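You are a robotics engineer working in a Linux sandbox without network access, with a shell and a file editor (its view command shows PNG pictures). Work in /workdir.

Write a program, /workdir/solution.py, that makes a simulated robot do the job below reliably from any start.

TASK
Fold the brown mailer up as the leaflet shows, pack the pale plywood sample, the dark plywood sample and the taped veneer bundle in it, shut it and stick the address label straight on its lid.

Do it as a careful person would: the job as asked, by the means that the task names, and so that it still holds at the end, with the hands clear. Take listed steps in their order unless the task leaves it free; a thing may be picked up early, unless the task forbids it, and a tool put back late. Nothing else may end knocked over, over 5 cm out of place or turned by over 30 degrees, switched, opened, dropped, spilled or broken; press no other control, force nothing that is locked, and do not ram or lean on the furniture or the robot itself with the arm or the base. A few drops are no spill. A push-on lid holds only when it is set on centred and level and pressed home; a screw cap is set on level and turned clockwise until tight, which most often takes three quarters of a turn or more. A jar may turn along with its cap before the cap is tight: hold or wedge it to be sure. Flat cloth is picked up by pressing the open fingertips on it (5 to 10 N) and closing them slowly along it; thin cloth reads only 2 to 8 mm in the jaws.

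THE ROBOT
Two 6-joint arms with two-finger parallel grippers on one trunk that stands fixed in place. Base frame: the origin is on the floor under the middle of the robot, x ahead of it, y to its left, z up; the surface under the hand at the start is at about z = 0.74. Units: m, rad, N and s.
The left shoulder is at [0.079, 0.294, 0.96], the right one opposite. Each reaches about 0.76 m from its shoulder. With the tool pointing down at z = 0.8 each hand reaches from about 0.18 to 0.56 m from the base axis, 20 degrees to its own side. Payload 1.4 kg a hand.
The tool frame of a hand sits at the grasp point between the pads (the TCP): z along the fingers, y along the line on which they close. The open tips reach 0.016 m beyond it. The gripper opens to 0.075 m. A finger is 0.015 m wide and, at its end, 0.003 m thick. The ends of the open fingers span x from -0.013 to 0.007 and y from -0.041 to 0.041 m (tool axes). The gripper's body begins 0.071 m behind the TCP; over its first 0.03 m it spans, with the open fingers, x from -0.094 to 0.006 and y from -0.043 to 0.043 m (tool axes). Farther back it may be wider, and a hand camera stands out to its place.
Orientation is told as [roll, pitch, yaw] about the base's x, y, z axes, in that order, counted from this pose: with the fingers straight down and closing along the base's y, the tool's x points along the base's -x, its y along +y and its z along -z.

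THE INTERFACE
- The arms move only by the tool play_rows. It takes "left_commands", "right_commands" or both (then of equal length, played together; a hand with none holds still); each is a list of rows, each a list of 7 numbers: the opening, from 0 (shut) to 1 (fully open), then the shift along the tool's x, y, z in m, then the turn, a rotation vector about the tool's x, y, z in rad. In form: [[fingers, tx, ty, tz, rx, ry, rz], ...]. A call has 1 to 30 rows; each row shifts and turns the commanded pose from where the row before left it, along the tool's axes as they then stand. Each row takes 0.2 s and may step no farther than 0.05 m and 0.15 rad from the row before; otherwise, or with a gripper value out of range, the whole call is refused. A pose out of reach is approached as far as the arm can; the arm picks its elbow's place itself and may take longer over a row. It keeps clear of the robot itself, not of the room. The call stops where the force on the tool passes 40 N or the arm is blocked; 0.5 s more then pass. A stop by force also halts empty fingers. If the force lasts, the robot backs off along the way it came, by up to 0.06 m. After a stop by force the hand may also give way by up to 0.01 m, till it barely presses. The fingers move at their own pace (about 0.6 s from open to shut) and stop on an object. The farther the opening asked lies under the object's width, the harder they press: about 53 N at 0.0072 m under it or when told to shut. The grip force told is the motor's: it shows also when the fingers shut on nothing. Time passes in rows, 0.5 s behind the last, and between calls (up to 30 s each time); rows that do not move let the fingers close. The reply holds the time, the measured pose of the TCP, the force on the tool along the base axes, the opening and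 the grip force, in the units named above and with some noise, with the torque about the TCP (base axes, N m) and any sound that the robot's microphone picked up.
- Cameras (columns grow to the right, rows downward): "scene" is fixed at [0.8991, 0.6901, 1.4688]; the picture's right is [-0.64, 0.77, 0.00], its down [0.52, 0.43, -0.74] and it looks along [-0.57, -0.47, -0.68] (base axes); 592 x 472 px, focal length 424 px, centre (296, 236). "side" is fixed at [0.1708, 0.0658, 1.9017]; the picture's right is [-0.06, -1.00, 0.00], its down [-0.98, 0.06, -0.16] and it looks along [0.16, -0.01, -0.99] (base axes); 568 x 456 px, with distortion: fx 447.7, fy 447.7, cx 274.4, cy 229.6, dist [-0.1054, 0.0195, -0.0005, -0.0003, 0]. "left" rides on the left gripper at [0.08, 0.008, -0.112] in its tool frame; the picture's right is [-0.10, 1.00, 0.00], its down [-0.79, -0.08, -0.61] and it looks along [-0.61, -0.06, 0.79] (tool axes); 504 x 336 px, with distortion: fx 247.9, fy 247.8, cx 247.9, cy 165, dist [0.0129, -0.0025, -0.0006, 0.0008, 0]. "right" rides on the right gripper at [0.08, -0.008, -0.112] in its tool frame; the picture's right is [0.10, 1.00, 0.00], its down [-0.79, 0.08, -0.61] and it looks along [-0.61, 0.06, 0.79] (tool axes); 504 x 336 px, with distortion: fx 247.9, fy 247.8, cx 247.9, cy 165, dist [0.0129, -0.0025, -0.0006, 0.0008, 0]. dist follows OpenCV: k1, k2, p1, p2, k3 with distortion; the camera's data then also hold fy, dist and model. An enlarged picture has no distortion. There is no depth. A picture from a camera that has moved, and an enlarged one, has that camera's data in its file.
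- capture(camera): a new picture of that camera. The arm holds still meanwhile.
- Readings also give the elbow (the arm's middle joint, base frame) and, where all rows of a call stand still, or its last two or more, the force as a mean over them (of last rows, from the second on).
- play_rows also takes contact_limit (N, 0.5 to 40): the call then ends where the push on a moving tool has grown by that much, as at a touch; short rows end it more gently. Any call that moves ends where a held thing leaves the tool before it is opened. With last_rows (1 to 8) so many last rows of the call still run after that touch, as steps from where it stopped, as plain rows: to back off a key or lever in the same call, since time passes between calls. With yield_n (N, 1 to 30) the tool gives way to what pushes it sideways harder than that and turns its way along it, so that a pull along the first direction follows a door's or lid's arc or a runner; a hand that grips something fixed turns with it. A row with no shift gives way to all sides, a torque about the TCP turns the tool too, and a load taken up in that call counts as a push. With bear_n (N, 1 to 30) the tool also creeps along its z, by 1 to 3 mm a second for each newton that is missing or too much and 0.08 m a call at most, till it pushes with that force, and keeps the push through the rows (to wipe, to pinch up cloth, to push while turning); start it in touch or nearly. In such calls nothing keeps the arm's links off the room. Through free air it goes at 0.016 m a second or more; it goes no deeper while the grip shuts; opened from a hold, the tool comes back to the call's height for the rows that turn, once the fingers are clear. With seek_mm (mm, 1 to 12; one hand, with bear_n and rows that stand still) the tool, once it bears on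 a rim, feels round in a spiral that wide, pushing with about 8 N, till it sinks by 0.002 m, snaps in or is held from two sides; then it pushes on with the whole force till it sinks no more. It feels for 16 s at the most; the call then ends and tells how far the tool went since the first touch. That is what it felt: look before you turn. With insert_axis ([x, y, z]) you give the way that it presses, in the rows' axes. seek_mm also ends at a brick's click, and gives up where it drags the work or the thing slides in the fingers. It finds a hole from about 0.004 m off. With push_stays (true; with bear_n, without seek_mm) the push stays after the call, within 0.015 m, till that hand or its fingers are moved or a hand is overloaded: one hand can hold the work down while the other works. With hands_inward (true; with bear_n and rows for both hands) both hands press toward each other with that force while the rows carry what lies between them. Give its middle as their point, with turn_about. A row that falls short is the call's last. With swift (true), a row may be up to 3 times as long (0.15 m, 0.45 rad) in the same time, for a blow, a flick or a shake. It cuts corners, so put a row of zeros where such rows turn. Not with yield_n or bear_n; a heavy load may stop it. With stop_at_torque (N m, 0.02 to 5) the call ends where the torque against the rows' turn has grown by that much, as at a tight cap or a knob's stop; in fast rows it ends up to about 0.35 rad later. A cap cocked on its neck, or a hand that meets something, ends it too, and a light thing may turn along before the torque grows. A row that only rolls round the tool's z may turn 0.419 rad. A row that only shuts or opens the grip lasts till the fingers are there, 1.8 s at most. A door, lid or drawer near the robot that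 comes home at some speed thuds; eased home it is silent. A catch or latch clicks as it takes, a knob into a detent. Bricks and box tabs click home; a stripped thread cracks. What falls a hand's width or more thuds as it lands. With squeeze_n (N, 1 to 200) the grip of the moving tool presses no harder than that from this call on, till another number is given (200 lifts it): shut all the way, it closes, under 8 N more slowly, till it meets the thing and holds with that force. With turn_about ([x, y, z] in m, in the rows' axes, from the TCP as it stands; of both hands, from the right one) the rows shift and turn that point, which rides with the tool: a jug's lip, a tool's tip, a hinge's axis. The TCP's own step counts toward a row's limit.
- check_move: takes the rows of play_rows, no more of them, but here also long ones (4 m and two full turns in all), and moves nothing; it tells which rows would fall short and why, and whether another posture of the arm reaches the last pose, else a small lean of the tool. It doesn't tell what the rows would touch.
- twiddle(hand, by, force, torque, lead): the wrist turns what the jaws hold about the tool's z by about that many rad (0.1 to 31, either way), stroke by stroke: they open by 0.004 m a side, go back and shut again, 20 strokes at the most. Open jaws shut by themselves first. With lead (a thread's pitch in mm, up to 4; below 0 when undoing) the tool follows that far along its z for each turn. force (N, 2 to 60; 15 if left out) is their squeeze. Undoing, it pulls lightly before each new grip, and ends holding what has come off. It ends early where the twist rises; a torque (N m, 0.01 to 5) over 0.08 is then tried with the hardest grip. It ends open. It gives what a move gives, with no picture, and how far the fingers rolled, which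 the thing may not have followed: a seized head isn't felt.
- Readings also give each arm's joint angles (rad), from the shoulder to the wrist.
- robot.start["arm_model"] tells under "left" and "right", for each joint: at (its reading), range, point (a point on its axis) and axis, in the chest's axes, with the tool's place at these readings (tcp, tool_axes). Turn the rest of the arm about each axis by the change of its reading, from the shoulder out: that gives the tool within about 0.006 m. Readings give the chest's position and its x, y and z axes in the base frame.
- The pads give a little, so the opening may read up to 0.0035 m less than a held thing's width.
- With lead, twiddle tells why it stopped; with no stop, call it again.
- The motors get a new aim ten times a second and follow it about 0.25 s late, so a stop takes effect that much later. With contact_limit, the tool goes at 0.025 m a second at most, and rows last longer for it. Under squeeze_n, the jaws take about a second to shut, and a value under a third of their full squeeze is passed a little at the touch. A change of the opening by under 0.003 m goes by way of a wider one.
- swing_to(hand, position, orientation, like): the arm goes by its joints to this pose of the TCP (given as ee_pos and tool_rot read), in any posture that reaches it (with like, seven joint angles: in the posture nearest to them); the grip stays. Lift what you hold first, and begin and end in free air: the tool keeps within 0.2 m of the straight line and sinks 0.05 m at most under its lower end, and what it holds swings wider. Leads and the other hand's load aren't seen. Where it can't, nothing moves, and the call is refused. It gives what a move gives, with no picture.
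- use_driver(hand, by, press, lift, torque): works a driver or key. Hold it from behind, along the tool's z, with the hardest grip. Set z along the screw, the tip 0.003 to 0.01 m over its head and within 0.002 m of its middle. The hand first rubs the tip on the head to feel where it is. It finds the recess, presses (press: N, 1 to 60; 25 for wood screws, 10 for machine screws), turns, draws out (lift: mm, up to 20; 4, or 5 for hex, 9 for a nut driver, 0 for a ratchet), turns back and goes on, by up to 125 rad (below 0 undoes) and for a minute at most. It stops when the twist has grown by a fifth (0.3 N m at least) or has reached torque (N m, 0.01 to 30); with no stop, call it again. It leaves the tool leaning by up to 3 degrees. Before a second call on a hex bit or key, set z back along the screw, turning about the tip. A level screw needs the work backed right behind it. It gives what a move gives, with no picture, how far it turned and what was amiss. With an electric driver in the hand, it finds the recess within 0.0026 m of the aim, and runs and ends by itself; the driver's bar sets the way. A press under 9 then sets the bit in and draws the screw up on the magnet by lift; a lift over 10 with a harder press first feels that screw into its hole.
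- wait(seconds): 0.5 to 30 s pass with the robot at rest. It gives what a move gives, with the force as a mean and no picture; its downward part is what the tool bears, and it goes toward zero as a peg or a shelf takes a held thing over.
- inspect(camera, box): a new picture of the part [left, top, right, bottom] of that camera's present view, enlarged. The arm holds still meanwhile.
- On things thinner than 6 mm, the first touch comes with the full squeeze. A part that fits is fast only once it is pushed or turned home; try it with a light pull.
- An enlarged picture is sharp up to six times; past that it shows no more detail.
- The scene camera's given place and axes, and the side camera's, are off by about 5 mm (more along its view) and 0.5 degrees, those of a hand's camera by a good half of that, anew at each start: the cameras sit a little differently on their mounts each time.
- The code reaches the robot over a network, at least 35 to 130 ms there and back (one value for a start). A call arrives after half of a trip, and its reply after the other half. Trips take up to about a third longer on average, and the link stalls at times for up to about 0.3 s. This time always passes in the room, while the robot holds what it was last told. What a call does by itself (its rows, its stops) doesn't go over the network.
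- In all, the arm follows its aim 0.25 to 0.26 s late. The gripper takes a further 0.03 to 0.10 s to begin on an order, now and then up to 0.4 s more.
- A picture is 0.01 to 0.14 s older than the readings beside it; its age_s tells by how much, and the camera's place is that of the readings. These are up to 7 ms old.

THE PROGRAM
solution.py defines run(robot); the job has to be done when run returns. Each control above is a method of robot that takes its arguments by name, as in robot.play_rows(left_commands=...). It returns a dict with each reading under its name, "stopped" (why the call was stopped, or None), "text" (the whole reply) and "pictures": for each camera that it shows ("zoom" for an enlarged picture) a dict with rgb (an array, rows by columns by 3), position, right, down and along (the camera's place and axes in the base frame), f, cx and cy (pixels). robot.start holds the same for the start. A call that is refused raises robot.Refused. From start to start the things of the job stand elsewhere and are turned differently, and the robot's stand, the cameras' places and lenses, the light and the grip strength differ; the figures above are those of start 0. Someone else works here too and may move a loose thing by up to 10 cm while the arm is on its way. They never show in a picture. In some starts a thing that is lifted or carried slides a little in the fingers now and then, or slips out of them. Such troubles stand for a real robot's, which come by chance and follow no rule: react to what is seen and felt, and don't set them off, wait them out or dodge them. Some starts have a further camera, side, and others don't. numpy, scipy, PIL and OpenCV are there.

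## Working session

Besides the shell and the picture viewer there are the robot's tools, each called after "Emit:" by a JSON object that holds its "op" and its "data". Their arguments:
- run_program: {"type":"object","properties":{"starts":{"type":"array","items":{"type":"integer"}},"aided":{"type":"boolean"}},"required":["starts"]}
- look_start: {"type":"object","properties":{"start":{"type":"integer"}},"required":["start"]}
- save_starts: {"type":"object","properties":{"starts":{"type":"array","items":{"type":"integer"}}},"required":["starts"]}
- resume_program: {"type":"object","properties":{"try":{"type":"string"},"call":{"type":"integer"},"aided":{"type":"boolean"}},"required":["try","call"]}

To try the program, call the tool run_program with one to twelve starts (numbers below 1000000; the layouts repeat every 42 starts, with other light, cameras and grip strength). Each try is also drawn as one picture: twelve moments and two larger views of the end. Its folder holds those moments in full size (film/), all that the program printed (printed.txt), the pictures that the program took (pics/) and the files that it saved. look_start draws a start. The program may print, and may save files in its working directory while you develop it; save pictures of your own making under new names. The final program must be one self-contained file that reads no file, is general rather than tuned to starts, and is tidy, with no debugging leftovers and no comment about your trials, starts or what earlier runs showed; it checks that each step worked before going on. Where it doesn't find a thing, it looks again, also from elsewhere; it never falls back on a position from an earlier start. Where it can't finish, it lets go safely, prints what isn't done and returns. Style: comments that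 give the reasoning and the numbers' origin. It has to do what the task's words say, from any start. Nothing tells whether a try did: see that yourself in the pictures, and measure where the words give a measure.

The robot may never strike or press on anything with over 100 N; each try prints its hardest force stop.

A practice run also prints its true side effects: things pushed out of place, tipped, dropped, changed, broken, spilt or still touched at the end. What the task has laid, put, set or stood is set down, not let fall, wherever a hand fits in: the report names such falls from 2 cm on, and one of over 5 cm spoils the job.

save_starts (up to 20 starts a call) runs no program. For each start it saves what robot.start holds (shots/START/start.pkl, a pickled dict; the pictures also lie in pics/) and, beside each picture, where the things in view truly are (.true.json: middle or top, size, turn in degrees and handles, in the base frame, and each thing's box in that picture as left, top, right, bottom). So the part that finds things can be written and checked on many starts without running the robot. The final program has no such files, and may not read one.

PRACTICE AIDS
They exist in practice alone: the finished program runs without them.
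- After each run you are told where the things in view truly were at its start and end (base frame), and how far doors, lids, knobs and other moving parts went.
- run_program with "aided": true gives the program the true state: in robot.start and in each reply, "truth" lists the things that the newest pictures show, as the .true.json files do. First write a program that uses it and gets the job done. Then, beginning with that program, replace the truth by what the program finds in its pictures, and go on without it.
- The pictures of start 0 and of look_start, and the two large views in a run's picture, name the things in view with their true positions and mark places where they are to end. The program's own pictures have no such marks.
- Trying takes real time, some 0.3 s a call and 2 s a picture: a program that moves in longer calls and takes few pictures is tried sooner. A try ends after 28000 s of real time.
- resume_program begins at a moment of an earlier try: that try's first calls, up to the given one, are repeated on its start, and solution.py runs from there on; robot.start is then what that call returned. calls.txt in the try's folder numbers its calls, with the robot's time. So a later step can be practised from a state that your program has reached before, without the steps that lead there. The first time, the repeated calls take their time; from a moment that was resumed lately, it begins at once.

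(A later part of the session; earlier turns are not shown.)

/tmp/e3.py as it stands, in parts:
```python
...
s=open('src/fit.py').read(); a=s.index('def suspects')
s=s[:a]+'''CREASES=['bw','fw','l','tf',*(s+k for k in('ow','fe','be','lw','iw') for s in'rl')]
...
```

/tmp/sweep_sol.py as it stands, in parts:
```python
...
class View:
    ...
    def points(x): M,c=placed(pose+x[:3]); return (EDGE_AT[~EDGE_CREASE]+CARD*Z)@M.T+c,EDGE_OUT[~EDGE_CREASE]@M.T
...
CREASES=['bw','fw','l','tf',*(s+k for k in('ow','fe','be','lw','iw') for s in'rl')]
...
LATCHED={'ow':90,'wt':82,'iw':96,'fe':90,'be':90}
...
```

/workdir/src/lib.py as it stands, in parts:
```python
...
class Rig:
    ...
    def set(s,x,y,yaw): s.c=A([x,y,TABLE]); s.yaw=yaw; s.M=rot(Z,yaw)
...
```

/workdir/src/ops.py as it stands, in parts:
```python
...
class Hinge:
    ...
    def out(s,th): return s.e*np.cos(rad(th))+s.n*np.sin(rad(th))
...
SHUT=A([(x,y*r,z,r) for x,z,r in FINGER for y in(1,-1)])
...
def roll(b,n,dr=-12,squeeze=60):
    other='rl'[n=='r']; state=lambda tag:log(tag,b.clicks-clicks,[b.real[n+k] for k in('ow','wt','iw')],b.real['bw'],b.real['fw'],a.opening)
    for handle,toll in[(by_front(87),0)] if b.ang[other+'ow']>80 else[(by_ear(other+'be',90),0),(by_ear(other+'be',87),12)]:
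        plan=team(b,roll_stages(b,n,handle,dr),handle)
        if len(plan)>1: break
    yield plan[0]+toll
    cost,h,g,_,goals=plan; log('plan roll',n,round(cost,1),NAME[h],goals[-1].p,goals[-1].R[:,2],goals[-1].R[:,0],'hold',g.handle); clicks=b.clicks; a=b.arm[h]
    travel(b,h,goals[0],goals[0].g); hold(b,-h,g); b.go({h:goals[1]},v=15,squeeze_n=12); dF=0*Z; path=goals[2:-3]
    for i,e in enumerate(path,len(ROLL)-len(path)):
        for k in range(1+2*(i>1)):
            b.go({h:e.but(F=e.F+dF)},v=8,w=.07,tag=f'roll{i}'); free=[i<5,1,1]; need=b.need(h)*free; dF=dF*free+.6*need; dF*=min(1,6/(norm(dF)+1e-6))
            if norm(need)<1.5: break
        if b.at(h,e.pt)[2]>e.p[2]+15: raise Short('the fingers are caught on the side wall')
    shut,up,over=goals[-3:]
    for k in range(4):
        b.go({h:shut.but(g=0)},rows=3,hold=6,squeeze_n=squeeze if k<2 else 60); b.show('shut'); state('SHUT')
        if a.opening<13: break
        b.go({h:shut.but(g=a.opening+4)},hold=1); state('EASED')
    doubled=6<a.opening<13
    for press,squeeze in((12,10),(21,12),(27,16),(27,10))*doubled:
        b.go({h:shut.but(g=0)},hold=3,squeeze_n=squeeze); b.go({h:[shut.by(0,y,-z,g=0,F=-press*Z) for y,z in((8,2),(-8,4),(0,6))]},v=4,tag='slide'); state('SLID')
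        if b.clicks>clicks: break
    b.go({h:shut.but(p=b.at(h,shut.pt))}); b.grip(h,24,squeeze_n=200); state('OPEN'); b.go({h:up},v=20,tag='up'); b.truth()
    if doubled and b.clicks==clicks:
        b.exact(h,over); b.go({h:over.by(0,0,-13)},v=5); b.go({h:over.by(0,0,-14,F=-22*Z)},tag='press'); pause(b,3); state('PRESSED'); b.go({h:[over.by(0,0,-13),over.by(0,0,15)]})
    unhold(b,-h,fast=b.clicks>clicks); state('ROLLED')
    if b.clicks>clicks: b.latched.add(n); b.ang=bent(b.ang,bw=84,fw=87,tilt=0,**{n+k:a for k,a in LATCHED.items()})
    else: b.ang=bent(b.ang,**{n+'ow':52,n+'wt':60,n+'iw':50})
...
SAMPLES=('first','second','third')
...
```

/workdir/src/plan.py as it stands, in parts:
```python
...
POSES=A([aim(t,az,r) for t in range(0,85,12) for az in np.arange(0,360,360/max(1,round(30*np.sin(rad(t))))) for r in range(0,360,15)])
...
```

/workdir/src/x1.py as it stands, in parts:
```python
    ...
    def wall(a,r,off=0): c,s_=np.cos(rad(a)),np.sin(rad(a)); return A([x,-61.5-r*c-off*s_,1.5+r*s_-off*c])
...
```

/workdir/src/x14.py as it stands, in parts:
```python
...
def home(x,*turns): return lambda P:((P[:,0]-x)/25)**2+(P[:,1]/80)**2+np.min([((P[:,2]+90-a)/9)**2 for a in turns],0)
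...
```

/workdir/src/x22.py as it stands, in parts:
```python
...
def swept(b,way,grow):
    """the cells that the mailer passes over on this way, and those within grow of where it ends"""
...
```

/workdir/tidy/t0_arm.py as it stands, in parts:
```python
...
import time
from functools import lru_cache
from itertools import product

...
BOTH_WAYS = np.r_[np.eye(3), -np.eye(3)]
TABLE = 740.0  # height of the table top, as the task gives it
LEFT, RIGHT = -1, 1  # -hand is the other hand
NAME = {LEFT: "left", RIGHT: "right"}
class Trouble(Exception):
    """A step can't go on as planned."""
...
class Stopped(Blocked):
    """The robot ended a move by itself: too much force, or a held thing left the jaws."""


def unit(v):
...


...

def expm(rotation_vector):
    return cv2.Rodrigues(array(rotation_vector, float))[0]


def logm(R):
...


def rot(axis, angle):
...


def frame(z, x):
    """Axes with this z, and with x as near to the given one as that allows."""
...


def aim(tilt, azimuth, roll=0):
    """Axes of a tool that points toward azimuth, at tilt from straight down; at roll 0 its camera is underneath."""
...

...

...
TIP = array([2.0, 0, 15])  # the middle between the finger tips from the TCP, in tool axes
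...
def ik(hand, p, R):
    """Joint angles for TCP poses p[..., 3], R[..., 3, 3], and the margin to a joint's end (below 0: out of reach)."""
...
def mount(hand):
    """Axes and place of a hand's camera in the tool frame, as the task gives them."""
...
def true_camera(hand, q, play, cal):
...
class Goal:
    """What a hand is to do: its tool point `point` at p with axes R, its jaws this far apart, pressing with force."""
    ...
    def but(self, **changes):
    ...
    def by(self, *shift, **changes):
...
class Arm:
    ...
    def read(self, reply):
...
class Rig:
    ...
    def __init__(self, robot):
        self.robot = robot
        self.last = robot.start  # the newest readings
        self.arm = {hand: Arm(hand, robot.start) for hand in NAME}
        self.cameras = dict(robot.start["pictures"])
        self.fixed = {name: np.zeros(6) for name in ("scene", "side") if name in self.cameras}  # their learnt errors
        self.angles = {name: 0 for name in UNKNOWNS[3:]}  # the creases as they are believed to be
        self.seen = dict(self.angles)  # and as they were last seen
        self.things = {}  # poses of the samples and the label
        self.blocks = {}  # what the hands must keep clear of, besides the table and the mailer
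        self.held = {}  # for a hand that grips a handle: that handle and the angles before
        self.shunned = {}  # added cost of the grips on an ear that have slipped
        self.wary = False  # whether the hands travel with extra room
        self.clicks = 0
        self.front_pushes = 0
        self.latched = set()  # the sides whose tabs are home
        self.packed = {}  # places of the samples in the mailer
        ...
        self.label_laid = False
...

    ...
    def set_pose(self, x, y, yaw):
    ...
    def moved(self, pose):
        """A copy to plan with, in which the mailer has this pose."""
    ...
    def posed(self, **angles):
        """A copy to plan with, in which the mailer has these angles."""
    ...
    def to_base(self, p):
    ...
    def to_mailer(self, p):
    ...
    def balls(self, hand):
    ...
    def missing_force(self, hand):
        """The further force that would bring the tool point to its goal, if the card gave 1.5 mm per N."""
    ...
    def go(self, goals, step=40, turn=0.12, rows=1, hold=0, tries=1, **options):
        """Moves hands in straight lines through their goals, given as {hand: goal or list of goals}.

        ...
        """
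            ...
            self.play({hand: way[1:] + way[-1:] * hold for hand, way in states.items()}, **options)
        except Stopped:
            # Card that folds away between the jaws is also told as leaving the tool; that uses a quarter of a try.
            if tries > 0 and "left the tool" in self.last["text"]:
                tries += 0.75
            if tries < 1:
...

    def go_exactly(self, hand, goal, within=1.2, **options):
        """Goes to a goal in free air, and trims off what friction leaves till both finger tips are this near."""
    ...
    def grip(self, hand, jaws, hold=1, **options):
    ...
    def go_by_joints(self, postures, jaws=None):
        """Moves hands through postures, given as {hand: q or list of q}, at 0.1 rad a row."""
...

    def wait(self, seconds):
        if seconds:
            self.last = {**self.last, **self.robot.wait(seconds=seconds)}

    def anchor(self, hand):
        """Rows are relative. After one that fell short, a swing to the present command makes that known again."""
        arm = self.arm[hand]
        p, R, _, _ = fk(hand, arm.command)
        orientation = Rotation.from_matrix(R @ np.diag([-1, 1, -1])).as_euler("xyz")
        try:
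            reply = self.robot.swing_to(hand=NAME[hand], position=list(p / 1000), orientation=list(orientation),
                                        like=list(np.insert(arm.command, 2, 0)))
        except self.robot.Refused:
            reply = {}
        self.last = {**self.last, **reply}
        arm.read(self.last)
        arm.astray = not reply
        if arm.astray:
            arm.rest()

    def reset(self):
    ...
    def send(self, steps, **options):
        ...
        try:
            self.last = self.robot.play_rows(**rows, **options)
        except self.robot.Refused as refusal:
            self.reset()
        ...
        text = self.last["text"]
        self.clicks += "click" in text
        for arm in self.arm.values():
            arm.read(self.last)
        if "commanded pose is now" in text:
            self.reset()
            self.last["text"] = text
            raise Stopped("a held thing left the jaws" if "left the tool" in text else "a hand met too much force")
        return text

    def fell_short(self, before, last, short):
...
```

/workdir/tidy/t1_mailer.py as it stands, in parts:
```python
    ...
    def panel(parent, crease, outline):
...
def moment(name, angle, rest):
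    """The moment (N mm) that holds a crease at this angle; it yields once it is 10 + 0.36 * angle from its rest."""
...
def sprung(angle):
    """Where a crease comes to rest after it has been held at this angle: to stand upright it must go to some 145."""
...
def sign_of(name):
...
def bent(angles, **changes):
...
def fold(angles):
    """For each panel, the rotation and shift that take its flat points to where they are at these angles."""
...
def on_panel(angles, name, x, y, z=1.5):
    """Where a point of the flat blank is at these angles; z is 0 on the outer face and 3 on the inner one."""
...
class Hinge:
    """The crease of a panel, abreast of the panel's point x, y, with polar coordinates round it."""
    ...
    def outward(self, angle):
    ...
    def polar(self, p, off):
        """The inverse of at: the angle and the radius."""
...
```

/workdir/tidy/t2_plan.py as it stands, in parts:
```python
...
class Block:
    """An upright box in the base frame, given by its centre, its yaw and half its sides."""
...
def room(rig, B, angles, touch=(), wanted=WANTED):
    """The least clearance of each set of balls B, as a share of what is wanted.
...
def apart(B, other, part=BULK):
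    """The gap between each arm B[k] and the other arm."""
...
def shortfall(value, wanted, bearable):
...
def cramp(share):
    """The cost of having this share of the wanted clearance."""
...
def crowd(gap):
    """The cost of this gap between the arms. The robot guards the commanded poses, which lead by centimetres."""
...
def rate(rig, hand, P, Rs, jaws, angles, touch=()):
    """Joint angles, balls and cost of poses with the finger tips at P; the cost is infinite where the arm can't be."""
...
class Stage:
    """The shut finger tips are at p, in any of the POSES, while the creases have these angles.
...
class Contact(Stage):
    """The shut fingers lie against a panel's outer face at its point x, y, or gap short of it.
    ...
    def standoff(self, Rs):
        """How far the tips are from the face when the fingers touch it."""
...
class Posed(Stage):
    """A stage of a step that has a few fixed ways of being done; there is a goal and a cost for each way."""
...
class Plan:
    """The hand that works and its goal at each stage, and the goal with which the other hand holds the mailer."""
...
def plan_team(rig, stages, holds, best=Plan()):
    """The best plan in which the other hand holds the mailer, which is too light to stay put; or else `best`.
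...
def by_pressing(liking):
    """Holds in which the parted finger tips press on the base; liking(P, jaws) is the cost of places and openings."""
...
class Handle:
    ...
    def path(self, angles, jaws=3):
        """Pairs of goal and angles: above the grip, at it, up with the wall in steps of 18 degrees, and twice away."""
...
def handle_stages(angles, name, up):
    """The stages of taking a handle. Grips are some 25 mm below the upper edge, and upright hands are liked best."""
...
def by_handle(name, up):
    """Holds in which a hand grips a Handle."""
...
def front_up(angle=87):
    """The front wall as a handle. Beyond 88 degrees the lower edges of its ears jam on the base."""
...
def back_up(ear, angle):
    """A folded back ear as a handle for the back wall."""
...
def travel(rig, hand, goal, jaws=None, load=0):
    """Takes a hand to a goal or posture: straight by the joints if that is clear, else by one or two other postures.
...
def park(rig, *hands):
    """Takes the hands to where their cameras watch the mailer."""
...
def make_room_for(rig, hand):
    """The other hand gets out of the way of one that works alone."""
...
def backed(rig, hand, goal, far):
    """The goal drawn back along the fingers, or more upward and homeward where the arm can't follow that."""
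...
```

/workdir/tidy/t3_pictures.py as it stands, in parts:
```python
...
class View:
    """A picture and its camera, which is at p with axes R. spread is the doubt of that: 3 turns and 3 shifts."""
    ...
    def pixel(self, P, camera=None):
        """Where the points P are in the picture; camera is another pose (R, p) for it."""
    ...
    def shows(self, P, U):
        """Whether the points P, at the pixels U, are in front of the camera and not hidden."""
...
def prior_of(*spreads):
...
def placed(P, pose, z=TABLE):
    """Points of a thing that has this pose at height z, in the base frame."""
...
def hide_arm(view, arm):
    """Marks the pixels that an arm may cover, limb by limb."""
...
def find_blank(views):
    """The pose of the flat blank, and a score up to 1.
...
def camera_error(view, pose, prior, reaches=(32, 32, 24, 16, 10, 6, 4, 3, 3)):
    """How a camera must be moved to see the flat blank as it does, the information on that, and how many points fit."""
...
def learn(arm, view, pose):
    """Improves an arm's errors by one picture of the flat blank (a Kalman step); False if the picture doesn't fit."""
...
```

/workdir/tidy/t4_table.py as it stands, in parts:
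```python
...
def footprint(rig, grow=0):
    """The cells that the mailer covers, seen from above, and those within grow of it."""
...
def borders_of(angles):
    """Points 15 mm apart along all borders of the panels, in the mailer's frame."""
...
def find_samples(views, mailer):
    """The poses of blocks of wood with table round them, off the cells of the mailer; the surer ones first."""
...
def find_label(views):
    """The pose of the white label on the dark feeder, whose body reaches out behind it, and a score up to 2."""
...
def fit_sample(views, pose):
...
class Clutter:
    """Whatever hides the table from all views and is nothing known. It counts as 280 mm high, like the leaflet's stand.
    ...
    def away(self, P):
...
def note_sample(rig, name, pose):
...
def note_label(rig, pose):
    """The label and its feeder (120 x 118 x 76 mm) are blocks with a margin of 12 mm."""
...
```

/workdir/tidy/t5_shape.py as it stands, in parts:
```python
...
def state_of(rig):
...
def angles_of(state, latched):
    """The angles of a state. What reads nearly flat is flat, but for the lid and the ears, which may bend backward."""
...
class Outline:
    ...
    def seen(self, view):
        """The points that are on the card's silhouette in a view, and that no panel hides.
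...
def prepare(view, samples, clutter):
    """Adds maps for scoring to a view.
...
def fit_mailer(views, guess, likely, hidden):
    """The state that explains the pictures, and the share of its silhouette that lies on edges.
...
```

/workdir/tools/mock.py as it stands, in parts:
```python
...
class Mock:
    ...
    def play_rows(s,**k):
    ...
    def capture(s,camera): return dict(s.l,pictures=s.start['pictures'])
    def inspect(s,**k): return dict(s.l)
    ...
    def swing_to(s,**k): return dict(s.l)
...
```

```bash
cd /workdir; cat > tidy/t6_look.py <<'EOF'
# ======================================================================================================================
# Looking
# ======================================================================================================================

# Postures, which mirror each other for the two arms. AWAY is out of the other arm's way and hides little of the table.
# In WATCH the hand's camera sees the mailer from its side. The LOOKS all face the middle of the table from 200 mm up
# or more, with each joint at very different angles, so that each of the arm's errors shows.
AWAY = array([-0.2, 0.2, 1.3, 1.5, 1.57, 0])
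WATCH = ik(RIGHT, array([275.0, -262, 1020]) - aim(30, 60) @ TIP, aim(30, 60))[0]
LOOKS = array([[-0.1, 0.35, 1.84, 1.1, 1.04, -0.32], [0.07, -0.38, 2.24, 0.76, 1.08, -0.61],
               [0.34, -0.22, 2.79, -0.41, 1.3, -1.46], [1.01, 0.29, 2.25, -0.19, 2, -1.45],
               [0.68, 0.45, 1.86, 0.32, 1.86, -1.55], [0.74, 0.98, 0.82, 1.1, 1.25, -1.14],
               [1.03, 0.49, 1.62, 1.25, 2.02, -0.27], [0.96, 0.95, 0.82, 1.37, 1.92, 1.13],
               [0.28, 0.27, 2.29, -0.13, 1.18, 1.81]])


def snap(rig, camera, part=None):
    """A view with its camera's place corrected and the arms hidden; with part, an enlargement that has these points."""
    arm = next((arm for hand, arm in rig.arm.items() if NAME[hand] == camera), None)
    if part is None:
        rig.hear(rig.robot.capture(camera=camera))
        view = View(rig.last["pictures"][camera])
    else:
        whole = rig.cameras[camera]
        U = whole.pixel(part, true_camera(arm.hand, arm.measured, arm.play, arm.cal) if arm
                        else whole.moved(rig.fixed[camera]))
        low = np.clip(U.min(0), 0, whole.size - 60)
        high = np.clip(U.max(0), low + 59, whole.size - 1)
        rig.hear(rig.robot.inspect(camera=camera, box=[int(edge) for edge in (*low, *high)]))
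        view = View(rig.last["pictures"]["zoom"])
        # Enlargements are taken after the survey, which leaves this much doubt.
        view.spread = np.r_[[rad(0.2)] * 3, [1.5] * 3] if arm else np.r_[[rad(0.08)] * 3, [1] * 3]
    if arm:  # the camera's place is told more finely than the joint angles, so these are worked out from it
        axes, place = mount(arm.hand)
        R = view.R @ axes.T
        view.q, view.play = ik(arm.hand, view.p - R @ place, R)[0], arm.play
        view.R, view.p = true_camera(arm.hand, view.q, view.play, arm.cal)
    else:
        view.R, view.p = view.moved(rig.fixed[camera])
    for arm in rig.arm.values():
        hide_arm(view, arm)
    return view


def gaze(rig, hand, p, far, slant=25):
    """Points a hand's camera at p (base frame) from this far, rather steeply, with p clear of the fingers."""
    axes, place = mount(hand)
    Rs = rig.axes.T @ POSES
    rays = Rs @ axes @ unit([0, -0.1, 1])
    slants = deg(np.arccos(-rays[:, 2]))
    Rs, rays, slants = (values[slants < 50] for values in (Rs, rays, slants))
    P = rig.to_mailer(p) - far * rays + Rs @ (TIP - place)
    Q, B, cost = rate(rig, hand, P, Rs, 75, rig.angles)
    ok = cost < np.inf
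    if not ok.any():
        raise Trouble(f"the {NAME[hand]} hand can't look there")
    cost[ok] += crowd(apart(B[ok], rig.balls(-hand)) - 30) + cramp(room(rig, B[ok], rig.angles) / 2)
    best = np.argmin(cost + (slants / slant) ** 2 + (norm(Q - rig.arm[hand].q, axis=1) / 2.5) ** 2)
    travel(rig, hand, Goal(P[best], Rs[best], 75), 75)


def gazes(rig, spots, far, z=TABLE):
    """Views of these places, each by the hand on that side, as far as the arms can give them."""
    views = []
    for x, y in spots:
        hand = LEFT if y > 0 else RIGHT
        with suppress(Trouble):
            gaze(rig, hand, array([x, y, z]), far)
            views.append(snap(rig, NAME[hand]))
    return views


def calibrate(rig, hand):
    """Learns an arm's errors from the flat blank, and gives the views that were taken for it."""
    def sight():
        views.append(snap(rig, NAME[hand]))
        return learn(arm, views[-1], rig.pose())

    arm, views, fitting = rig.arm[hand], [], 0
    for q in (*LOOKS, WATCH):
        rig.go_by_joints({hand: q})
        fitting += sight()
    for spot in ((0, 0, 0), (0, 180, 0), (-140, 0, 0), (140, 0, 0), (0, -60, 0)):
        if fitting < 9:  # the blank lies far out, so the hand aims at it
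            with suppress(Trouble):
                make_room_for(rig, hand)
                gaze(rig, hand, rig.to_base(spot), 300)
                fitting += sight()
    if fitting < 3:
        raise Trouble(f"the {NAME[hand]} hand's pictures don't fit the flat mailer")
    for view in views:
        view.R, view.p = true_camera(hand, view.q, view.play, arm.cal)
    return views


def survey(rig):
    """Finds the flat blank, learns the errors of cameras and arms from it, and maps the table."""
    rig.go_by_joints({hand: AWAY for hand in NAME}, 75)
    views = [snap(rig, camera) for camera in rig.fixed]
    pose, score = find_blank(views)
    if score < 0.4:
        raise Trouble("the flat mailer was not found")
    rig.set_pose(*pose)
    for camera, view in zip(rig.fixed, views):
        rig.fixed[camera] = camera_error(view, pose, prior_of(view.spread), (16, 10, 6, 4, 3, 3))[0]
        view.R, view.p = view.moved(rig.fixed[camera])
    rig.blocks["unmapped"] = Block([840, 0, 880], 0, [300, 900, 140])  # tall things stand on the far half
    for hand in NAME:
        views += calibrate(rig, hand)
        rig.go_by_joints({hand: AWAY})
        views += gazes(rig, [(400, -430 * hand), (520, -330 * hand)], 430)
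        rig.go_by_joints({hand: AWAY})
    del rig.blocks["unmapped"]
    for more_spots in ([], [(x, y) for y in (520, 300, -300, -520) for x in (280, 560)]):
        views += gazes(rig, more_spots, 380)
        rig.go_by_joints({hand: AWAY for hand in NAME})
        samples, (label, score) = find_samples(views, footprint(rig, 5)), find_label(views)
        if len(samples) >= len(SAMPLES) and score >= 1:
            break
    else:
        raise Trouble("the samples and the label were not all found")
    for name, pose in zip(SAMPLES, samples):
        note_sample(rig, name, pose)
    note_label(rig, label)
    known = [block.away(GRID + block.centre * Z) < (45 if name == "feeder" else 20)
             for name, block in rig.blocks.items()]
    rig.blocks["clutter"] = Clutter(views, np.any([footprint(rig, 12), *known], 0))
    park(rig)


def look(rig):
    """Brings the mailer's pose and angles up to date, with the hands parked.

    If too little of its outline fits, wider pictures find roughly where it is, and the hands look from above.
    """
    rig.angles = angles_of(state_of(rig), rig.latched)
    state = state_of(rig)
    hidden = [side + panel for side in rig.latched for panel in LATCHED] + ["rlw", "llw"] * int(rig.angles["l"] > 75)
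    likely = [name for name in CREASES if abs(rig.angles[name] - rig.seen[name]) > 5 and name not in hidden]
    for margin, from_above, enough in ((45, "side" not in rig.fixed, 0.85), (220, False, np.inf), (70, True, 0.78),
                                       (70, True, 0.75)):
        part = (placed(borders_of(rig.angles)[::4, None], rig.pose()) + margin * BOTH_WAYS).reshape(-1, 3)
        views = [snap(rig, camera, part) for camera in (*rig.fixed, "left", "right")]
        if from_above:
            for hand in NAME:
                with suppress(Trouble):
                    make_room_for(rig, hand)
                    gaze(rig, hand, rig.origin + 40 * Z, 380)
                    views += [snap(rig, camera, part) for camera in (NAME[hand], "scene")]
            park(rig)
        for view in views:
            prepare(view, [block for name, block in rig.blocks.items() if name in SAMPLES], rig.blocks["clutter"])
        state, share = fit_mailer(views, state, likely, hidden)
        rig.set_pose(*state[:3])
        rig.angles = angles_of(state, rig.latched)
        if share > enough:
            rig.seen = dict(rig.angles)
            return
    raise Trouble("the mailer is not recognised")


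def seek(rig, name, views):
    """Looks for a sample in these views and notes its pose. Gives how far its ends have moved, or None if unseen."""
    before = rig.things[name]
    others = [pose for other, pose in rig.things.items() if other not in (name, "label", *rig.packed)]
    found = [pose for pose in find_samples(views, footprint(rig, 4))
             if all(norm((pose - other)[:2]) > 40 for other in others)]
    for rough in sorted(found, key=lambda pose: norm((pose - before)[:2])):
        pose, share = max((fit_sample(views, rough + along * rot(Z, rough[2]) @ X) for along in (0, -20, 20)),
                          key=lambda fit: fit[1])
        if share > 0.35:
            pose[2] -= 180 * round((pose[2] - before[2]) / 180)
            note_sample(rig, name, pose)
            return norm((pose - before) * [1, 1, 0.6])
    return None


def search(rig, name):
    """Looks for a sample that isn't where it was: round that place, then all over the table."""
    park(rig)
    for spots in ([rig.things[name][:2]], [(x, y) for y in (430, 200, -200, -430) for x in (330, 540)]):
        if seek(rig, name, [snap(rig, camera) for camera in rig.fixed] + gazes(rig, spots, 380)) is not None:
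            return
    raise Trouble(f"the {name} is nowhere to be seen")


EOF
cat > tidy/t7_walls.py <<'EOF'
# ======================================================================================================================
# Holding the mailer
# ======================================================================================================================

def grab(rig, hand, handle, force=12):
    """Takes a handle, sets its wall upright and leans on it with this force."""
    (above, _), (at, _), *rising = handle.path(rig.angles, 0)[:-2]
    travel(rig, hand, above, 28)
    rig.go({hand: at}, step=14)
    rig.grip(hand, 0, hold=3, squeeze_n=50)
    rig.held[hand] = handle, dict(rig.angles)
    top = rising[-1][0].but(force=-force * Z)
    if handle.name == "fw":
        return rig.go({hand: [at.but(jaws=0, force=-6 * Z), top]}, step=8, turn=0.06)
    for goal, angles in rising:
        # The crease and the lid's weight (30 N mm) resist; the arm's own stiffness supplies some 80 N mm. A pull
        # would drag the mailer, so the hand presses down as far as that helps and keeps its pull within the friction.
        _, y, z = goal.p - [0, 61.5, 1.5]
        needed = moment("bw", angles["bw"], rig.angles["bw"]) + 30 * np.cos(rad(angles["bw"])) - 80
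        down = np.clip(needed / max(-y, 1), 4, 11 if y < 2 else 5)
        pull = np.clip((needed + down * y) / z, 0, 0.35 * down + 1.5)
        rig.go({hand: goal.but(force=[0, -pull, -down])}, step=6, turn=0.06)
    if force:
        rig.go({hand: top}, hold=1)


def hold(rig, hand, goal, force=19):
    """Holds the mailer down. Card on the table has a friction of about 0.4, so 19 N bear a push of 8 N."""
    if goal.handle:
        return grab(rig, hand, goal.handle)
    travel(rig, hand, backed(rig, hand, goal, 45), goal.jaws)
    rig.go({hand: goal.by(0, 0, 10)})
    rig.go({hand: goal}, step=6)
    rig.go({hand: goal.but(force=-force * Z)})


def let_go(rig, hand, latched=False):
    """Ends a hold. A wall that nothing holds fast is eased back to its rest, since it overshoots if it snaps back."""
    if hand not in rig.held:
        goal = rig.goal(hand).but(force=0 * Z)
        return rig.go({hand: [goal, backed(rig, hand, goal, 45)]})
    handle, before = rig.held.pop(hand)
    way = handle.eased(before)[:1 if latched else 3]
    rig.go({hand: [handle.goal(angles, force=-3 * Z) for angles in way]}, step=7, turn=0.07)
    rig.go({hand: handle.goal(way[-1], 28)}, rows=4, squeeze_n=200)
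    rig.go({hand: handle.goal(way[-1], 28, 55)}, step=20)


# ======================================================================================================================
# Lifting a flat wall by its ear
# ======================================================================================================================

class Pinch:
    """A flat wall offers no edge to get under, but its ear, 58 mm wide, fits between the jaws edge to edge.

    side is 1 for a right ear and -1 for a left one, wall is 1 for the back wall and -1 for the front wall. The hand
    has its camera toward camera * X and leans by lean, which brings the corners of its tips down to the table.
    """

    def __init__(self, side, wall, camera, lean):
        self.side, self.wall, self.camera, self.lean = side, wall, camera, lean
        self.kind = side, wall, camera

    def goal(self, tilt, jaws, y, force=0, bend=0):
        """The inner finger is at y (the ear begins at 66), the hand is tilted with the wall and bent with the ear."""
        level = frame(-Z * np.cos(rad(self.lean)) - self.camera * X * np.sin(rad(self.lean)), self.camera * X)
        tilted = rot(self.wall * X, tilt)
        with_ear = rot(tilted @ Y, -self.side * bend)
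        p = [self.side * 100, self.wall * y, 1.5] + with_ear @ [self.side * 22, 0, 1.2 + 5 * np.sin(rad(self.lean))]
        inner_tip = TIP - Y * np.sign(self.wall * level[1, 1]) * (jaws / 2 + 1.2)
        return Goal(p, with_ear @ tilted @ level, jaws, -force * Z, inner_tip)

    def clamped(self, tilt, y=64.6, force=0, bend=0):
        """With the ear between the jaws, which then read 55 mm."""
        return self.goal(tilt, 55, y, force, bend).but(jaws=43)

    def above(self, rest, tilt=0):
        return self.goal(tilt, 70, 58).by(0, 0, 45 + rest * 0.6)

    def take(self, rig, hand, rest, top):
        """Picks the ear up from the angle rest and tilts it, and its wall with it, to top."""
        arm, up = rig.arm[hand], rot(self.wall * X, rest) @ Z
        for dip in (-3.6, -2.5, -4.1, -3):  # the outer finger must reach the table, the inner one rests on the side wall
            tilt = dip if rest < 5 else rest - 4
            rig.go({hand: self.goal(tilt, 69, 58).by(*12 * up)})
            rig.go_exactly(hand, self.goal(tilt, 69, 57).by(0, 0, 4), step=5)
            rig.go({hand: self.goal(tilt, 69, 57, 6)}, rows=2)
            # The jaws shut gently till the outer finger has the ear's edge, and lift that; then the inner finger
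            # drops off the side wall and meets the other edge.
            rig.go({hand: self.goal(tilt, 60, 58, 8)}, rows=2, squeeze_n=10)
            rig.go({hand: self.goal(tilt, 62, 58, 8).but(jaws=52)})
            tilt += 7
            rig.go({hand: self.goal(tilt, arm.opening, 121 - arm.opening, 8).but(jaws=50)}, turn=0.035)
            rig.go({hand: self.clamped(tilt, force=5)}, rows=3, hold=1, squeeze_n=35)
            for angle in np.linspace(tilt, top, int((top - tilt) / 15) + 2)[1:]:
                if arm.opening < 49:
                    break
                tilt = angle
                rig.go({hand: self.clamped(tilt, 64.6 - tilt / 20, 5).by(0, 0, tilt / 40)}, turn=0.05)
            if arm.opening > 49:
                return
            self.drop(rig, hand, tilt, 20)
        rig.shunned[self.kind] = rig.shunned.get(self.kind, 0) + 3
        raise Trouble("the ear slips out of the jaws")

    def drop(self, rig, hand, tilt, far=55):
        """Lets go. The ear is first bent up a little, so that it doesn't spring back against the finger."""
        if rig.arm[hand].opening > 49:
            rig.go({hand: self.clamped(tilt, bend=13).by(0, 0, 1.5)}, turn=0.07)
        opened = self.goal(tilt, 62, 63, bend=13 * (rig.arm[hand].opening > 49)).by(0, 0, 1.5)
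        rig.go({hand: opened}, squeeze_n=200)
        rig.go({hand: opened.by(*-20 * opened.R[:, 2])}, step=8)
        rig.go({hand: opened.by(*-far * opened.R[:, 2])})


def pinch_stages(rig, wall, top):
    """The pinches on the ears of the wall "fw" or "bw", and their stages up to the angle top."""
    pinches = [Pinch(side, 1 if wall == "bw" else -1, camera, lean)
               for side in (1, -1) for camera in (1, -1) for lean in (20, 26, 32, 38)]
    cost = [((pinch.lean - 28) / 12) ** 2 + rig.shunned.get(pinch.kind, 0) for pinch in pinches]
    touch = {side + panel: 45 for side in "rl" for panel in (wall[0] + "e", "ow", "lw")}
    rest = rig.angles[wall]
    first = max(-2.4, rest - 20)
    stages = [Posed([pinch.above(rest, first) for pinch in pinches], rig.angles, touch, cost)]
    for tilt, jaws, y in [(first, 70, 58)] + [(tilt, 55, 63) for tilt in np.linspace(first, top, 5)[1:]]:
        angles = bent(rig.angles, **{wall: max(rest, tilt + rest - max(first, 0))})
        stages.append(Posed([pinch.goal(tilt, jaws, y) for pinch in pinches], angles, touch))
    return pinches, stages


def crease_front_wall(rig, _):
    """Tilts the front wall by an ear, so that it stays up far enough for a finger to get under it."""
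    def near_the_wall(P, jaws):
        return norm((P - [0, -30, 0])[:, :2], axis=1) / 60 + abs(jaws - 56) / 20

    cost = np.inf
    for angle, toll in ((60, 0), (50, 2.5), (40, 5)):
        pinches, stages = pinch_stages(rig, "fw", angle)
        other = plan_team(rig, stages, by_pressing(near_the_wall))
        if other.cost + toll < cost:
            cost, plan, pinch, top = other.cost + toll, other, pinches[stages[0].goals.index(other.goals[0])], angle
        if cost < toll + 4.5:
            break
    yield cost
    hand, rest, eased = plan.hand, rig.angles["fw"], 0.55 * top - 3
    travel(rig, hand, pinch.above(rest), 70)
    hold(rig, -hand, plan.holder)
    pinch.take(rig, hand, rest, top)
    rig.wait(10)  # a crease that is held sets further
    rig.go({hand: pinch.clamped(eased, 63, 2).by(0, 0, 1.5)}, turn=0.07)
    pinch.drop(rig, hand, eased)
    let_go(rig, -hand)
    rig.angles = bent(rig.angles, fw=0.45 * top)


# ======================================================================================================================
# Folding a panel with the finger tips
# ======================================================================================================================

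class Push:
    """A fold by the shut fingers: the stages in, the sweep from the angle first to last, and the stages out.

    spot(angle) is where they touch the panel, and giving(angle) tells how other creases give way meanwhile. The other
    hand holds the handle, or else presses on the base. leave(angles) is the stage at which the hand is clear.
    """

    def __init__(self, rig, name, spot, first, last, enter, leave, handle=None, giving=lambda angle: {}):
        def contact(angle, where, gap=0):
            return Contact(name, *where, bent(rig.angles, **{name: angle}, **giving(angle)), gap)

        self.name, self.hinge = name, Hinge(rig.angles, name, *spot(first))
        self.holds = by_handle(*handle) if handle else by_pressing(self.abreast)
        self.angles = np.linspace(first, last, int((last - first) / 24) + 2)
        hinges = [Hinge(bent(rig.angles, **giving(angle)), name, *spot(angle)) for angle in self.angles]
        self.radii = [hinge.radius for hinge in hinges]
        self.shifts = array([hinge.centre - self.hinge.centre for hinge in hinges])
        self.rest = max(sprung(last), rig.angles[name])
        back = zip(np.linspace(last, self.rest, 4)[1:], (1, 2, 10))
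        self.swept = slice(len(enter), len(enter) + len(self.angles))
        self.stages = [*enter, *(contact(angle, spot(angle)) for angle in self.angles),
                       *(contact(angle, spot(last), gap) for angle, gap in back),
                       leave(bent(rig.angles, **{name: self.rest}))]

    def abreast(self, P, jaws):
        """The pressing finger tips should be wide apart and in line with the push, or the mailer turns about them."""
        offset = P - self.hinge.centre
        lever = np.abs(offset @ np.cross(self.hinge.flat, self.hinge.normal)) / jaws
        return np.where(lever < 1.65, 7 * lever ** 2, np.inf) + norm(offset[:, :2], axis=1) / 80 + abs(jaws - 60) / 20

    def sweep(self, rig, hand, Rs, stride, most):
        """Carries the fingers round the crease with the tool axes Rs, by stride degrees from where they have got to.

        The arm is soft, so it leans on with most of the crease's force, and adds up to `most` N as its lag demands.
        """
        def at(angle, values):
            return np.interp(angle, self.angles, values)

        def shift(angle):
            return array([at(angle, column) for column in self.shifts.T])

        hinge, last = self.hinge, self.angles[-1]
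        standoffs = [stage.standoff(R[None])[0] for stage, R in zip(self.stages[self.swept], Rs)]
        angle = aimed = self.angles[0]
        asked = extra = 0
        for _ in range(24):
            angle, radius = hinge.polar(rig.at(hand) - shift(aimed), at(angle + stride / 2, standoffs))
            if angle > last - (12 if radius < self.radii[-1] - 12 else 2):  # a finger that has slid in tells too little
                break
            if asked:
                lag = aimed - angle
                if extra >= most and lag > 0.8 * asked:  # the panel is at a stop
                    break
                extra = np.clip(extra + 0.02 * most * (lag - 1) * radius / 50, -0.3 * most, most)
            aimed = min(angle + stride, last + 2)
            asked, middle, wanted = aimed - angle, (angle + 2 * aimed) / 3, at(aimed, self.radii)
            # The force leans toward the crease, within the tips' friction, so that they don't slide off the edge.
            inward = np.tan(rad(12 * np.clip((radius - wanted) / 5 + 1, 0, 1.6)))
            force = 0.75 * moment(self.name, aimed, rig.angles[self.name]) / wanted + extra
            p = hinge.at(aimed, radius + np.clip(wanted - radius, -5, 3), at(aimed, standoffs)) + shift(aimed)
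            index = at(aimed, range(len(Rs)))
            i = min(int(index), len(Rs) - 2)
            R = Rs[i] @ expm((index - i) * logm(Rs[i].T @ Rs[i + 1]))
            rig.go({hand: Goal(p, R, 0, force * (hinge.outward(middle + 90) - inward * hinge.outward(middle)))}, step=8)


def fold_by_pushing(rig, groups, stride, most, dwell, lift=0):
    """Does the best Push of the first group that has a possible one, and holds the panel for dwell seconds to set.

    With lift, the holding hand raises the mailer by that much while the fingers get under the flat panel.
    """
    plan = Plan()
    for pushes in groups:
        for push in pushes:
            plan = plan_team(rig, push.stages, push.holds, plan)
        if plan.hand:
            break
    yield plan.cost
    push = next(push for push in pushes if push.stages is plan.stages)
    hand, holder, stages, goals, name = plan.hand, plan.holder, plan.stages, plan.goals, push.name
    travel(rig, hand, goals[0], 0)
    hold(rig, -hand, holder)
    if lift:
        upright = holder.handle.goal(bent(rig.angles, fw=84))
        rig.go({-hand: [upright, upright.by(0, 0, lift)]}, step=8, turn=0.07)
    for stage, goal in list(zip(stages, goals))[1:push.swept.start + 1]:
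        if lift and stage is stages[push.swept.start]:
            rig.go({-hand: [holder.handle.goal(bent(rig.angles, fw=87)), holder.but(jaws=0, force=-12 * Z)]}, step=6,
                   turn=0.07)
        if isinstance(stage, Contact):
            force = 0.6 * moment(name, stage.angles[name], rig.angles[name]) / norm(goal.p - push.hinge.centre)
            rig.go({hand: goal.but(force=force * stage.normal)}, step=10)
        elif goal.p[2] < 9:  # just above the table
            rig.go_exactly(hand, goal, 1.5, step=15)
        else:
            rig.go({hand: goal}, step=20)
    push.sweep(rig, hand, [goal.R for goal in goals[push.swept]], stride, most)
    rig.wait(dwell)
    force = norm(rig.arm[hand].force)
    rig.go({hand: [goal.but(force=share * force * stage.normal)
                   for goal, stage, share in zip(goals[-4:], stages[-4:], (0.35, 0.12, 0))]}, step=9)
    rig.go({hand: goals[-1]}, step=25)
    let_go(rig, -hand)
    rig.angles = bent(rig.angles, **{name: push.rest})


def raise_front_wall(rig, _):
    """Gets under the front wall, which ends at y = -126, and folds it well over, so that it springs back upright."""
    def push(x, last):
        if rest < 40:
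            under = Stage([x, -119, 6.5 + max(0, rest - 20) * 0.6], bent(rig.angles, fw=max(rest, 14)), {"fw": 12})
            enter, first = [Stage([x, -142, 60], rig.angles), Stage([x, -138, 8], rig.angles), under], max(rest + 8, 32)
        else:
            enter, first = [Stage([x, -135, 80], rig.angles), Contact("fw", x, -108, rig.angles, 14)], rest
        return Push(rig, "fw", lambda angle: (x, np.interp(angle, [32, 70, 100, 140], [-114, -108, -108, -114])), first,
                    last, enter, lambda angles: Stage([x, -105, 100], angles))

    rest = rig.angles["fw"]
    groups = ([push(x, last) for x in (45, -45, 22, -22, 68, -68)] for last in (144, 140, 136))
    yield from fold_by_pushing(rig, groups, stride=11, most=9, dwell=10)
    rig.front_pushes += 1


def fold_back_ear(rig, ear):
    """Folds an ear of the flat back wall; once it stands, it is a handle by which that wall can be raised.

    The front wall is held at 100 degrees, where its ears are out of the working hand's way.
    """
    def past_the_flap(Rs):
        """The fingers must clear the side flap, which lies next to the ear, and reach well under the ear."""
        B, radii = (SHUT[:, :3] - TIP) @ np.swapaxes(Rs, 1, 2), SHUT[:, 3]
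        gap = (Block([side * 170, 0, 12], 0, [66, 63, 12]).away(B + [side * 145, 88, 11]) - radii).min(-1)
        low = (B[..., 2] > 4) & (B[..., 2] < 30)
        reach = 9 * np.where(low, (side * B[..., 0] - radii) / np.maximum(B[..., 2], 4), 9).min(-1)
        return shortfall(gap, 2, 2) + shortfall(reach, 6, 2.5)

    side, rest, held = sign_of(ear), rig.angles[ear], rig.posed(fw=100)
    enter = [Stage([side * 190, 88, 60], held.angles), Stage([side * 176, 88, 13], held.angles),
             Stage([side * 142, 88, 13], bent(held.angles, **{ear: max(rest, 25)}), {ear: 30}, past_the_flap)]
    push = Push(held, ear, lambda angle: (side * np.interp(angle, [30, 70], [143, 145]), 88), max(rest + 8, 30), 145,
                enter, lambda angles: Stage([side * 135, 88, 100], angles), front_up(100))
    return fold_by_pushing(rig, [[push]], stride=18, most=3, dwell=8, lift=34)


def raise_back_wall(rig, ear):
    """Raises the back wall by a folded ear, while the other hand holds the front wall.

    The wrist can't follow the wall through a right angle, so it takes two or three strokes. Where even that fails, a
    part of the way will do for now: the raised lid takes less room, so the mailer can then be slid farther out.
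    """
    cost = np.inf
    for stroke, last, toll in ((60, 90, 0), (52, 90, 0), (44, 90, 0), (48, 82, 8), (60, 70, 16), (60, 58, 20),
                               (46, 46, 24)):
        angles, stages, top = bent(rig.angles, fw=87, tilt=0), [], 0
        if sprung(last) < angles["bw"] + 10:
            break
        while top < last - 7:
            top = min(last, angles["bw"] + stroke)
            first, *others = handle_stages(angles, *back_up(ear, top))
            first.fresh = True
            stages += [first, *others]
            angles = bent(angles, bw=sprung(top))
        plan = plan_team(rig, stages, by_handle(*front_up()))
        if plan.cost < 25:
            cost = plan.cost + toll
            break
    yield cost
    hand, angles = plan.hand, bent(rig.angles, fw=87, tilt=0)
    travel(rig, hand, plan.goals[0], 28)
    hold(rig, -hand, plan.holder)
    for handle in [goal.handle for goal, stage in zip(plan.goals, stages) if stage.fresh]:
        rig.angles = angles
        grab(rig, hand, handle, 0)
        rig.wait(14)
        let_go(rig, hand)
        angles = bent(angles, bw=sprung(handle.up["bw"]))
    let_go(rig, -hand)
    rig.angles = bent(angles, bw=0.8 * angles["bw"])  # the lid's weight pulls it back further


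def fold_front_ear(rig, ear):
    """The fingers slide down the ear as they fold it, which draws the wall in; level ones would push it back out."""
    def push(y):
        def clear(angles):
            return Stage(hinge.at(angles[ear], hinge.radius + 12, 28) + 45 * Z, angles)

        hinge = Hinge(held.angles, ear, x, -y)
        return Push(held, ear, lambda angle: (x, -np.interp(angle, [70, 136], [y, 75])), rig.angles[ear], 136,
                    [clear(held.angles), Contact(ear, x, -y, held.angles, 16)], clear, front_up())

    x, held = sign_of(ear) * 150, rig.posed(fw=87)
    return fold_by_pushing(rig, [[push(88), push(98)]], stride=20, most=3, dwell=8)


# ======================================================================================================================
# The side walls
# ======================================================================================================================

# The way of a side flap. Each row has the angles of the outer wall, the wall top and the inner wall, how far from its
# crease the inner finger pushes the inner wall, the hand's tilt and the force. RAISE stands the flap up and ROLL turns
# it in, the wall top first, so that the inner wall clears the ears. REROLL takes up a flap that has sprung half open.
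RAISE = ((15, 4, 4, 45, 55, 1.2), (35, 6, 6, 45, 55, 1.5), (60, 7, 6, 45, 55, 1.7), (80, 7, 6, 45, 55, 2),
         (90, 8, 7, 45, 55, 2.5))
ROLL = ((90, 28, 12, 30, 55, 3), (90, 52, 13, 26, 48, 3.5), (90, 74, 13, 23, 40, 4), (90, 90, 15, 21, 32, 5),
        (90, 90, 35, 23, 22, 4.5), (90, 90, 55, 27, 12, 4), (90, 89, 72, 43, 4, 3.5), (90, 78, 93, 45, 0, 3.5),
        (90, 74, 104, 45, 0, 3))
REROLL = ((90, 72, 56, 45, 18, 4), (90, 78, 72, 45, 8, 4)) + ROLL[-2:]


class Flap:
    """The stages of a hand at the side flap "r" or "l", while the other hand holds a handle.

    The jaws stand across the flap: the inner finger pushes the inner wall, and the outer one backs the outer wall.
    """

    WAYS = [(lean, camera, y) for lean in (0, 10, 20, 30, 40) for camera in (-1, 1) for y in (0, -12, -22)]

    def __init__(self, rig, side, handle):
        self.side, self.mirror = side, array([sign_of(side), 1, 1])
        self.angles, self.stages = bent(rig.angles, **handle[1]), []

    def add(self, x, z, tilt, jaws, angles, force=(0, 0)):
        """A stage with the inner finger at x, z; these, the tilt and the force are given as for the right side."""
        sign, goals = sign_of(self.side), []
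        for lean, camera, y in self.WAYS:
            R = rot(Y, sign * tilt) @ rot(X, lean) @ frame(-Z, camera * Y)
            inner_tip = TIP - Y * np.sign(sign * R[0, 1]) * jaws / 2
            goals.append(Goal([sign * x, y, z], R, jaws, [sign * force[0], 0, force[1]], inner_tip))
        touch = {self.side + panel: 70 for panel in LATCHED}
        cost = [((lean / 30) ** 2 + abs(y + 10) / 24) / 10 for lean, _, y in self.WAYS]
        self.stages.append(Posed(goals, angles, touch, cost))

    def push(self, outer, top, inner, radius, tilt, force, gap=0):
        """A stage for a row of RAISE or ROLL."""
        side = self.side
        if self.angles[side + "ow"] < 38:  # a wall top that has been bent before stays ahead of the row
            top = max(top, self.angles[side + "wt"] + 3)
        angles = bent(self.angles, **{side + "ow": outer, side + "wt": top, side + "iw": inner})
        x, _, z = on_panel(angles, side + "iw", sign_of(side) * (173.1 + radius), 0, -1.5 - gap) * self.mirror
        across = 105 + np.interp(top + inner, [65, 87, 105], [7, 3, 0]) - x  # to the outer wall's face
        if top + inner < 100:  # the outer finger is to meet the outer wall 46 mm up
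            tilt = max(tilt, min(55, deg(np.arctan2(z - 46, across))))
        jaws = np.clip(across / np.cos(rad(tilt)), 0, 75) if outer > 85 else 0
        self.add(x, z, tilt, jaws, angles, force * (fold(angles)[side + "iw"][0][:, 2] * self.mirror)[::2])


def raise_side(rig, wall):
    """Creases a flat side flap. The mailer is lifted 34 mm by its front wall, so that a finger gets under the flap."""
    flap = Flap(rig, wall[0], front_up())
    x, _, z = on_panel(flap.angles, wall[0] + "iw", sign_of(wall) * 235.8, 0, 0) * flap.mirror
    z = max(12, z - 20)
    for place in ((x + 30, z + 45, 50), (x + 20, z + 2, 55), (x - 14, z, 55)):
        flap.add(*place, 0, flap.angles)
    for row in (*RAISE[:3], (28, 3, 3, 45, 55, 0), (28, 3, 3, 90, 55, 0, 8)):
        flap.push(*row)
    plan = plan_team(rig, flap.stages, by_handle(*front_up()))
    yield plan.cost
    hand, holder, (above, beside, under, touching, *way) = plan.hand, plan.holder.but(jaws=0), plan.goals
    travel(rig, hand, above, 0)
    hold(rig, -hand, plan.holder)
    rig.go({-hand: [holder, holder.by(0, 0, 34)]}, step=8)
    rig.go({hand: beside}, step=15)
    rig.go({hand: under}, step=6)
    rig.go({-hand: [holder, holder.but(force=-13 * Z)], hand: touching}, step=6)
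    rig.go({hand: way[:2]}, step=10)
    rig.go({hand: way[2:]}, step=15)
    let_go(rig, -hand)
    rig.angles = bent(rig.angles, **{wall: 26})


def roll_stages(rig, side, handle):
    """The stages of rolling a side in. The last three are astride the doubled wall, above it and on its top."""
    flap = Flap(rig, side, handle)
    outer, top, inner = (rig.angles[side + panel] for panel in ("ow", "wt", "iw"))
    if top < 25 or outer < 38:
        rows = [(outer, top, inner, radius, 55, 0, 15) for radius in (90, 45)]
        rows += [row for row in RAISE if row[0] > outer] + list(ROLL)
    else:  # the flap is curled already, so the outer finger stands it up, from 50 mm up the outer wall
        for angle, radius, tilt, jaws, back, force in ((outer, 50, 55, 75, 60, 0), (outer, 50, 55, 75, 10, 0),
                                                       ((outer + 90) / 2, 48, 55, 75, 0, 1.5), (90, 46, 55, 75, 0, 3),
                                                       (90, 42, 40, 68, 0, 3)):
            angles = bent(flap.angles, **{side + "ow": angle})
            outer_tip = on_panel(angles, side + "ow", sign_of(side) * (103.3 + radius), 0, 0) * flap.mirror
            x, _, z = outer_tip + rot(Y, tilt) @ [-jaws, 0, back]
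            flap.add(x, z, tilt, jaws, angles, force * array([-np.sin(rad(angle)), np.cos(rad(angle))]))
        rows = [(90, top + 5, inner + 5, 45 if inner > 30 else 35, 27, 3)]
        rows += [row for row in (REROLL if inner > 30 else ROLL) if row[1] + row[2] > min(top + inner + 15, 160)]
    for row in rows:
        flap.push(*row)
    for x, z, jaws in ((94, 20, 14), (88, 85, 24), (97.5, 80, 0)):
        flap.add(x, z, 0, jaws, flap.stages[-1].angles)
    return flap.stages


def roll_side(rig, wall):
    """Stands a side up, rolls its inner wall over the ears and clicks its tabs home.

    The first side is rolled while the other hand holds the back wall upright, so that its ear gets caught in the fold.
    """
    side, other = wall[0], "l" if wall[0] == "r" else "r"
    handles = [(back_up(other + "be", 90), 0), (back_up(other + "be", 87), 12)]
    for handle, toll in [(front_up(), 0)] if rig.angles[other + "ow"] > 80 else handles:
        plan = plan_team(rig, roll_stages(rig, side, handle), by_handle(*handle))
        if plan.hand:
            break
    yield plan.cost + toll
    hand, (above, beside, *way, astride, clear, on_top), clicks = plan.hand, plan.goals, rig.clicks
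    travel(rig, hand, above, above.jaws)
    hold(rig, -hand, plan.holder)
    try:
        rig.go({hand: beside}, step=15, squeeze_n=12)
        curl(rig, hand, way)
        latch(rig, hand, astride, clear, on_top, lambda: rig.clicks > clicks)
        let_go(rig, -hand, latched=rig.clicks > clicks)
        rig.angles = bent(rig.angles, **{side + "ow": 52, side + "wt": 60, side + "iw": 50})  # where it springs to
    finally:
        if rig.clicks > clicks:
            rig.latched.add(side)
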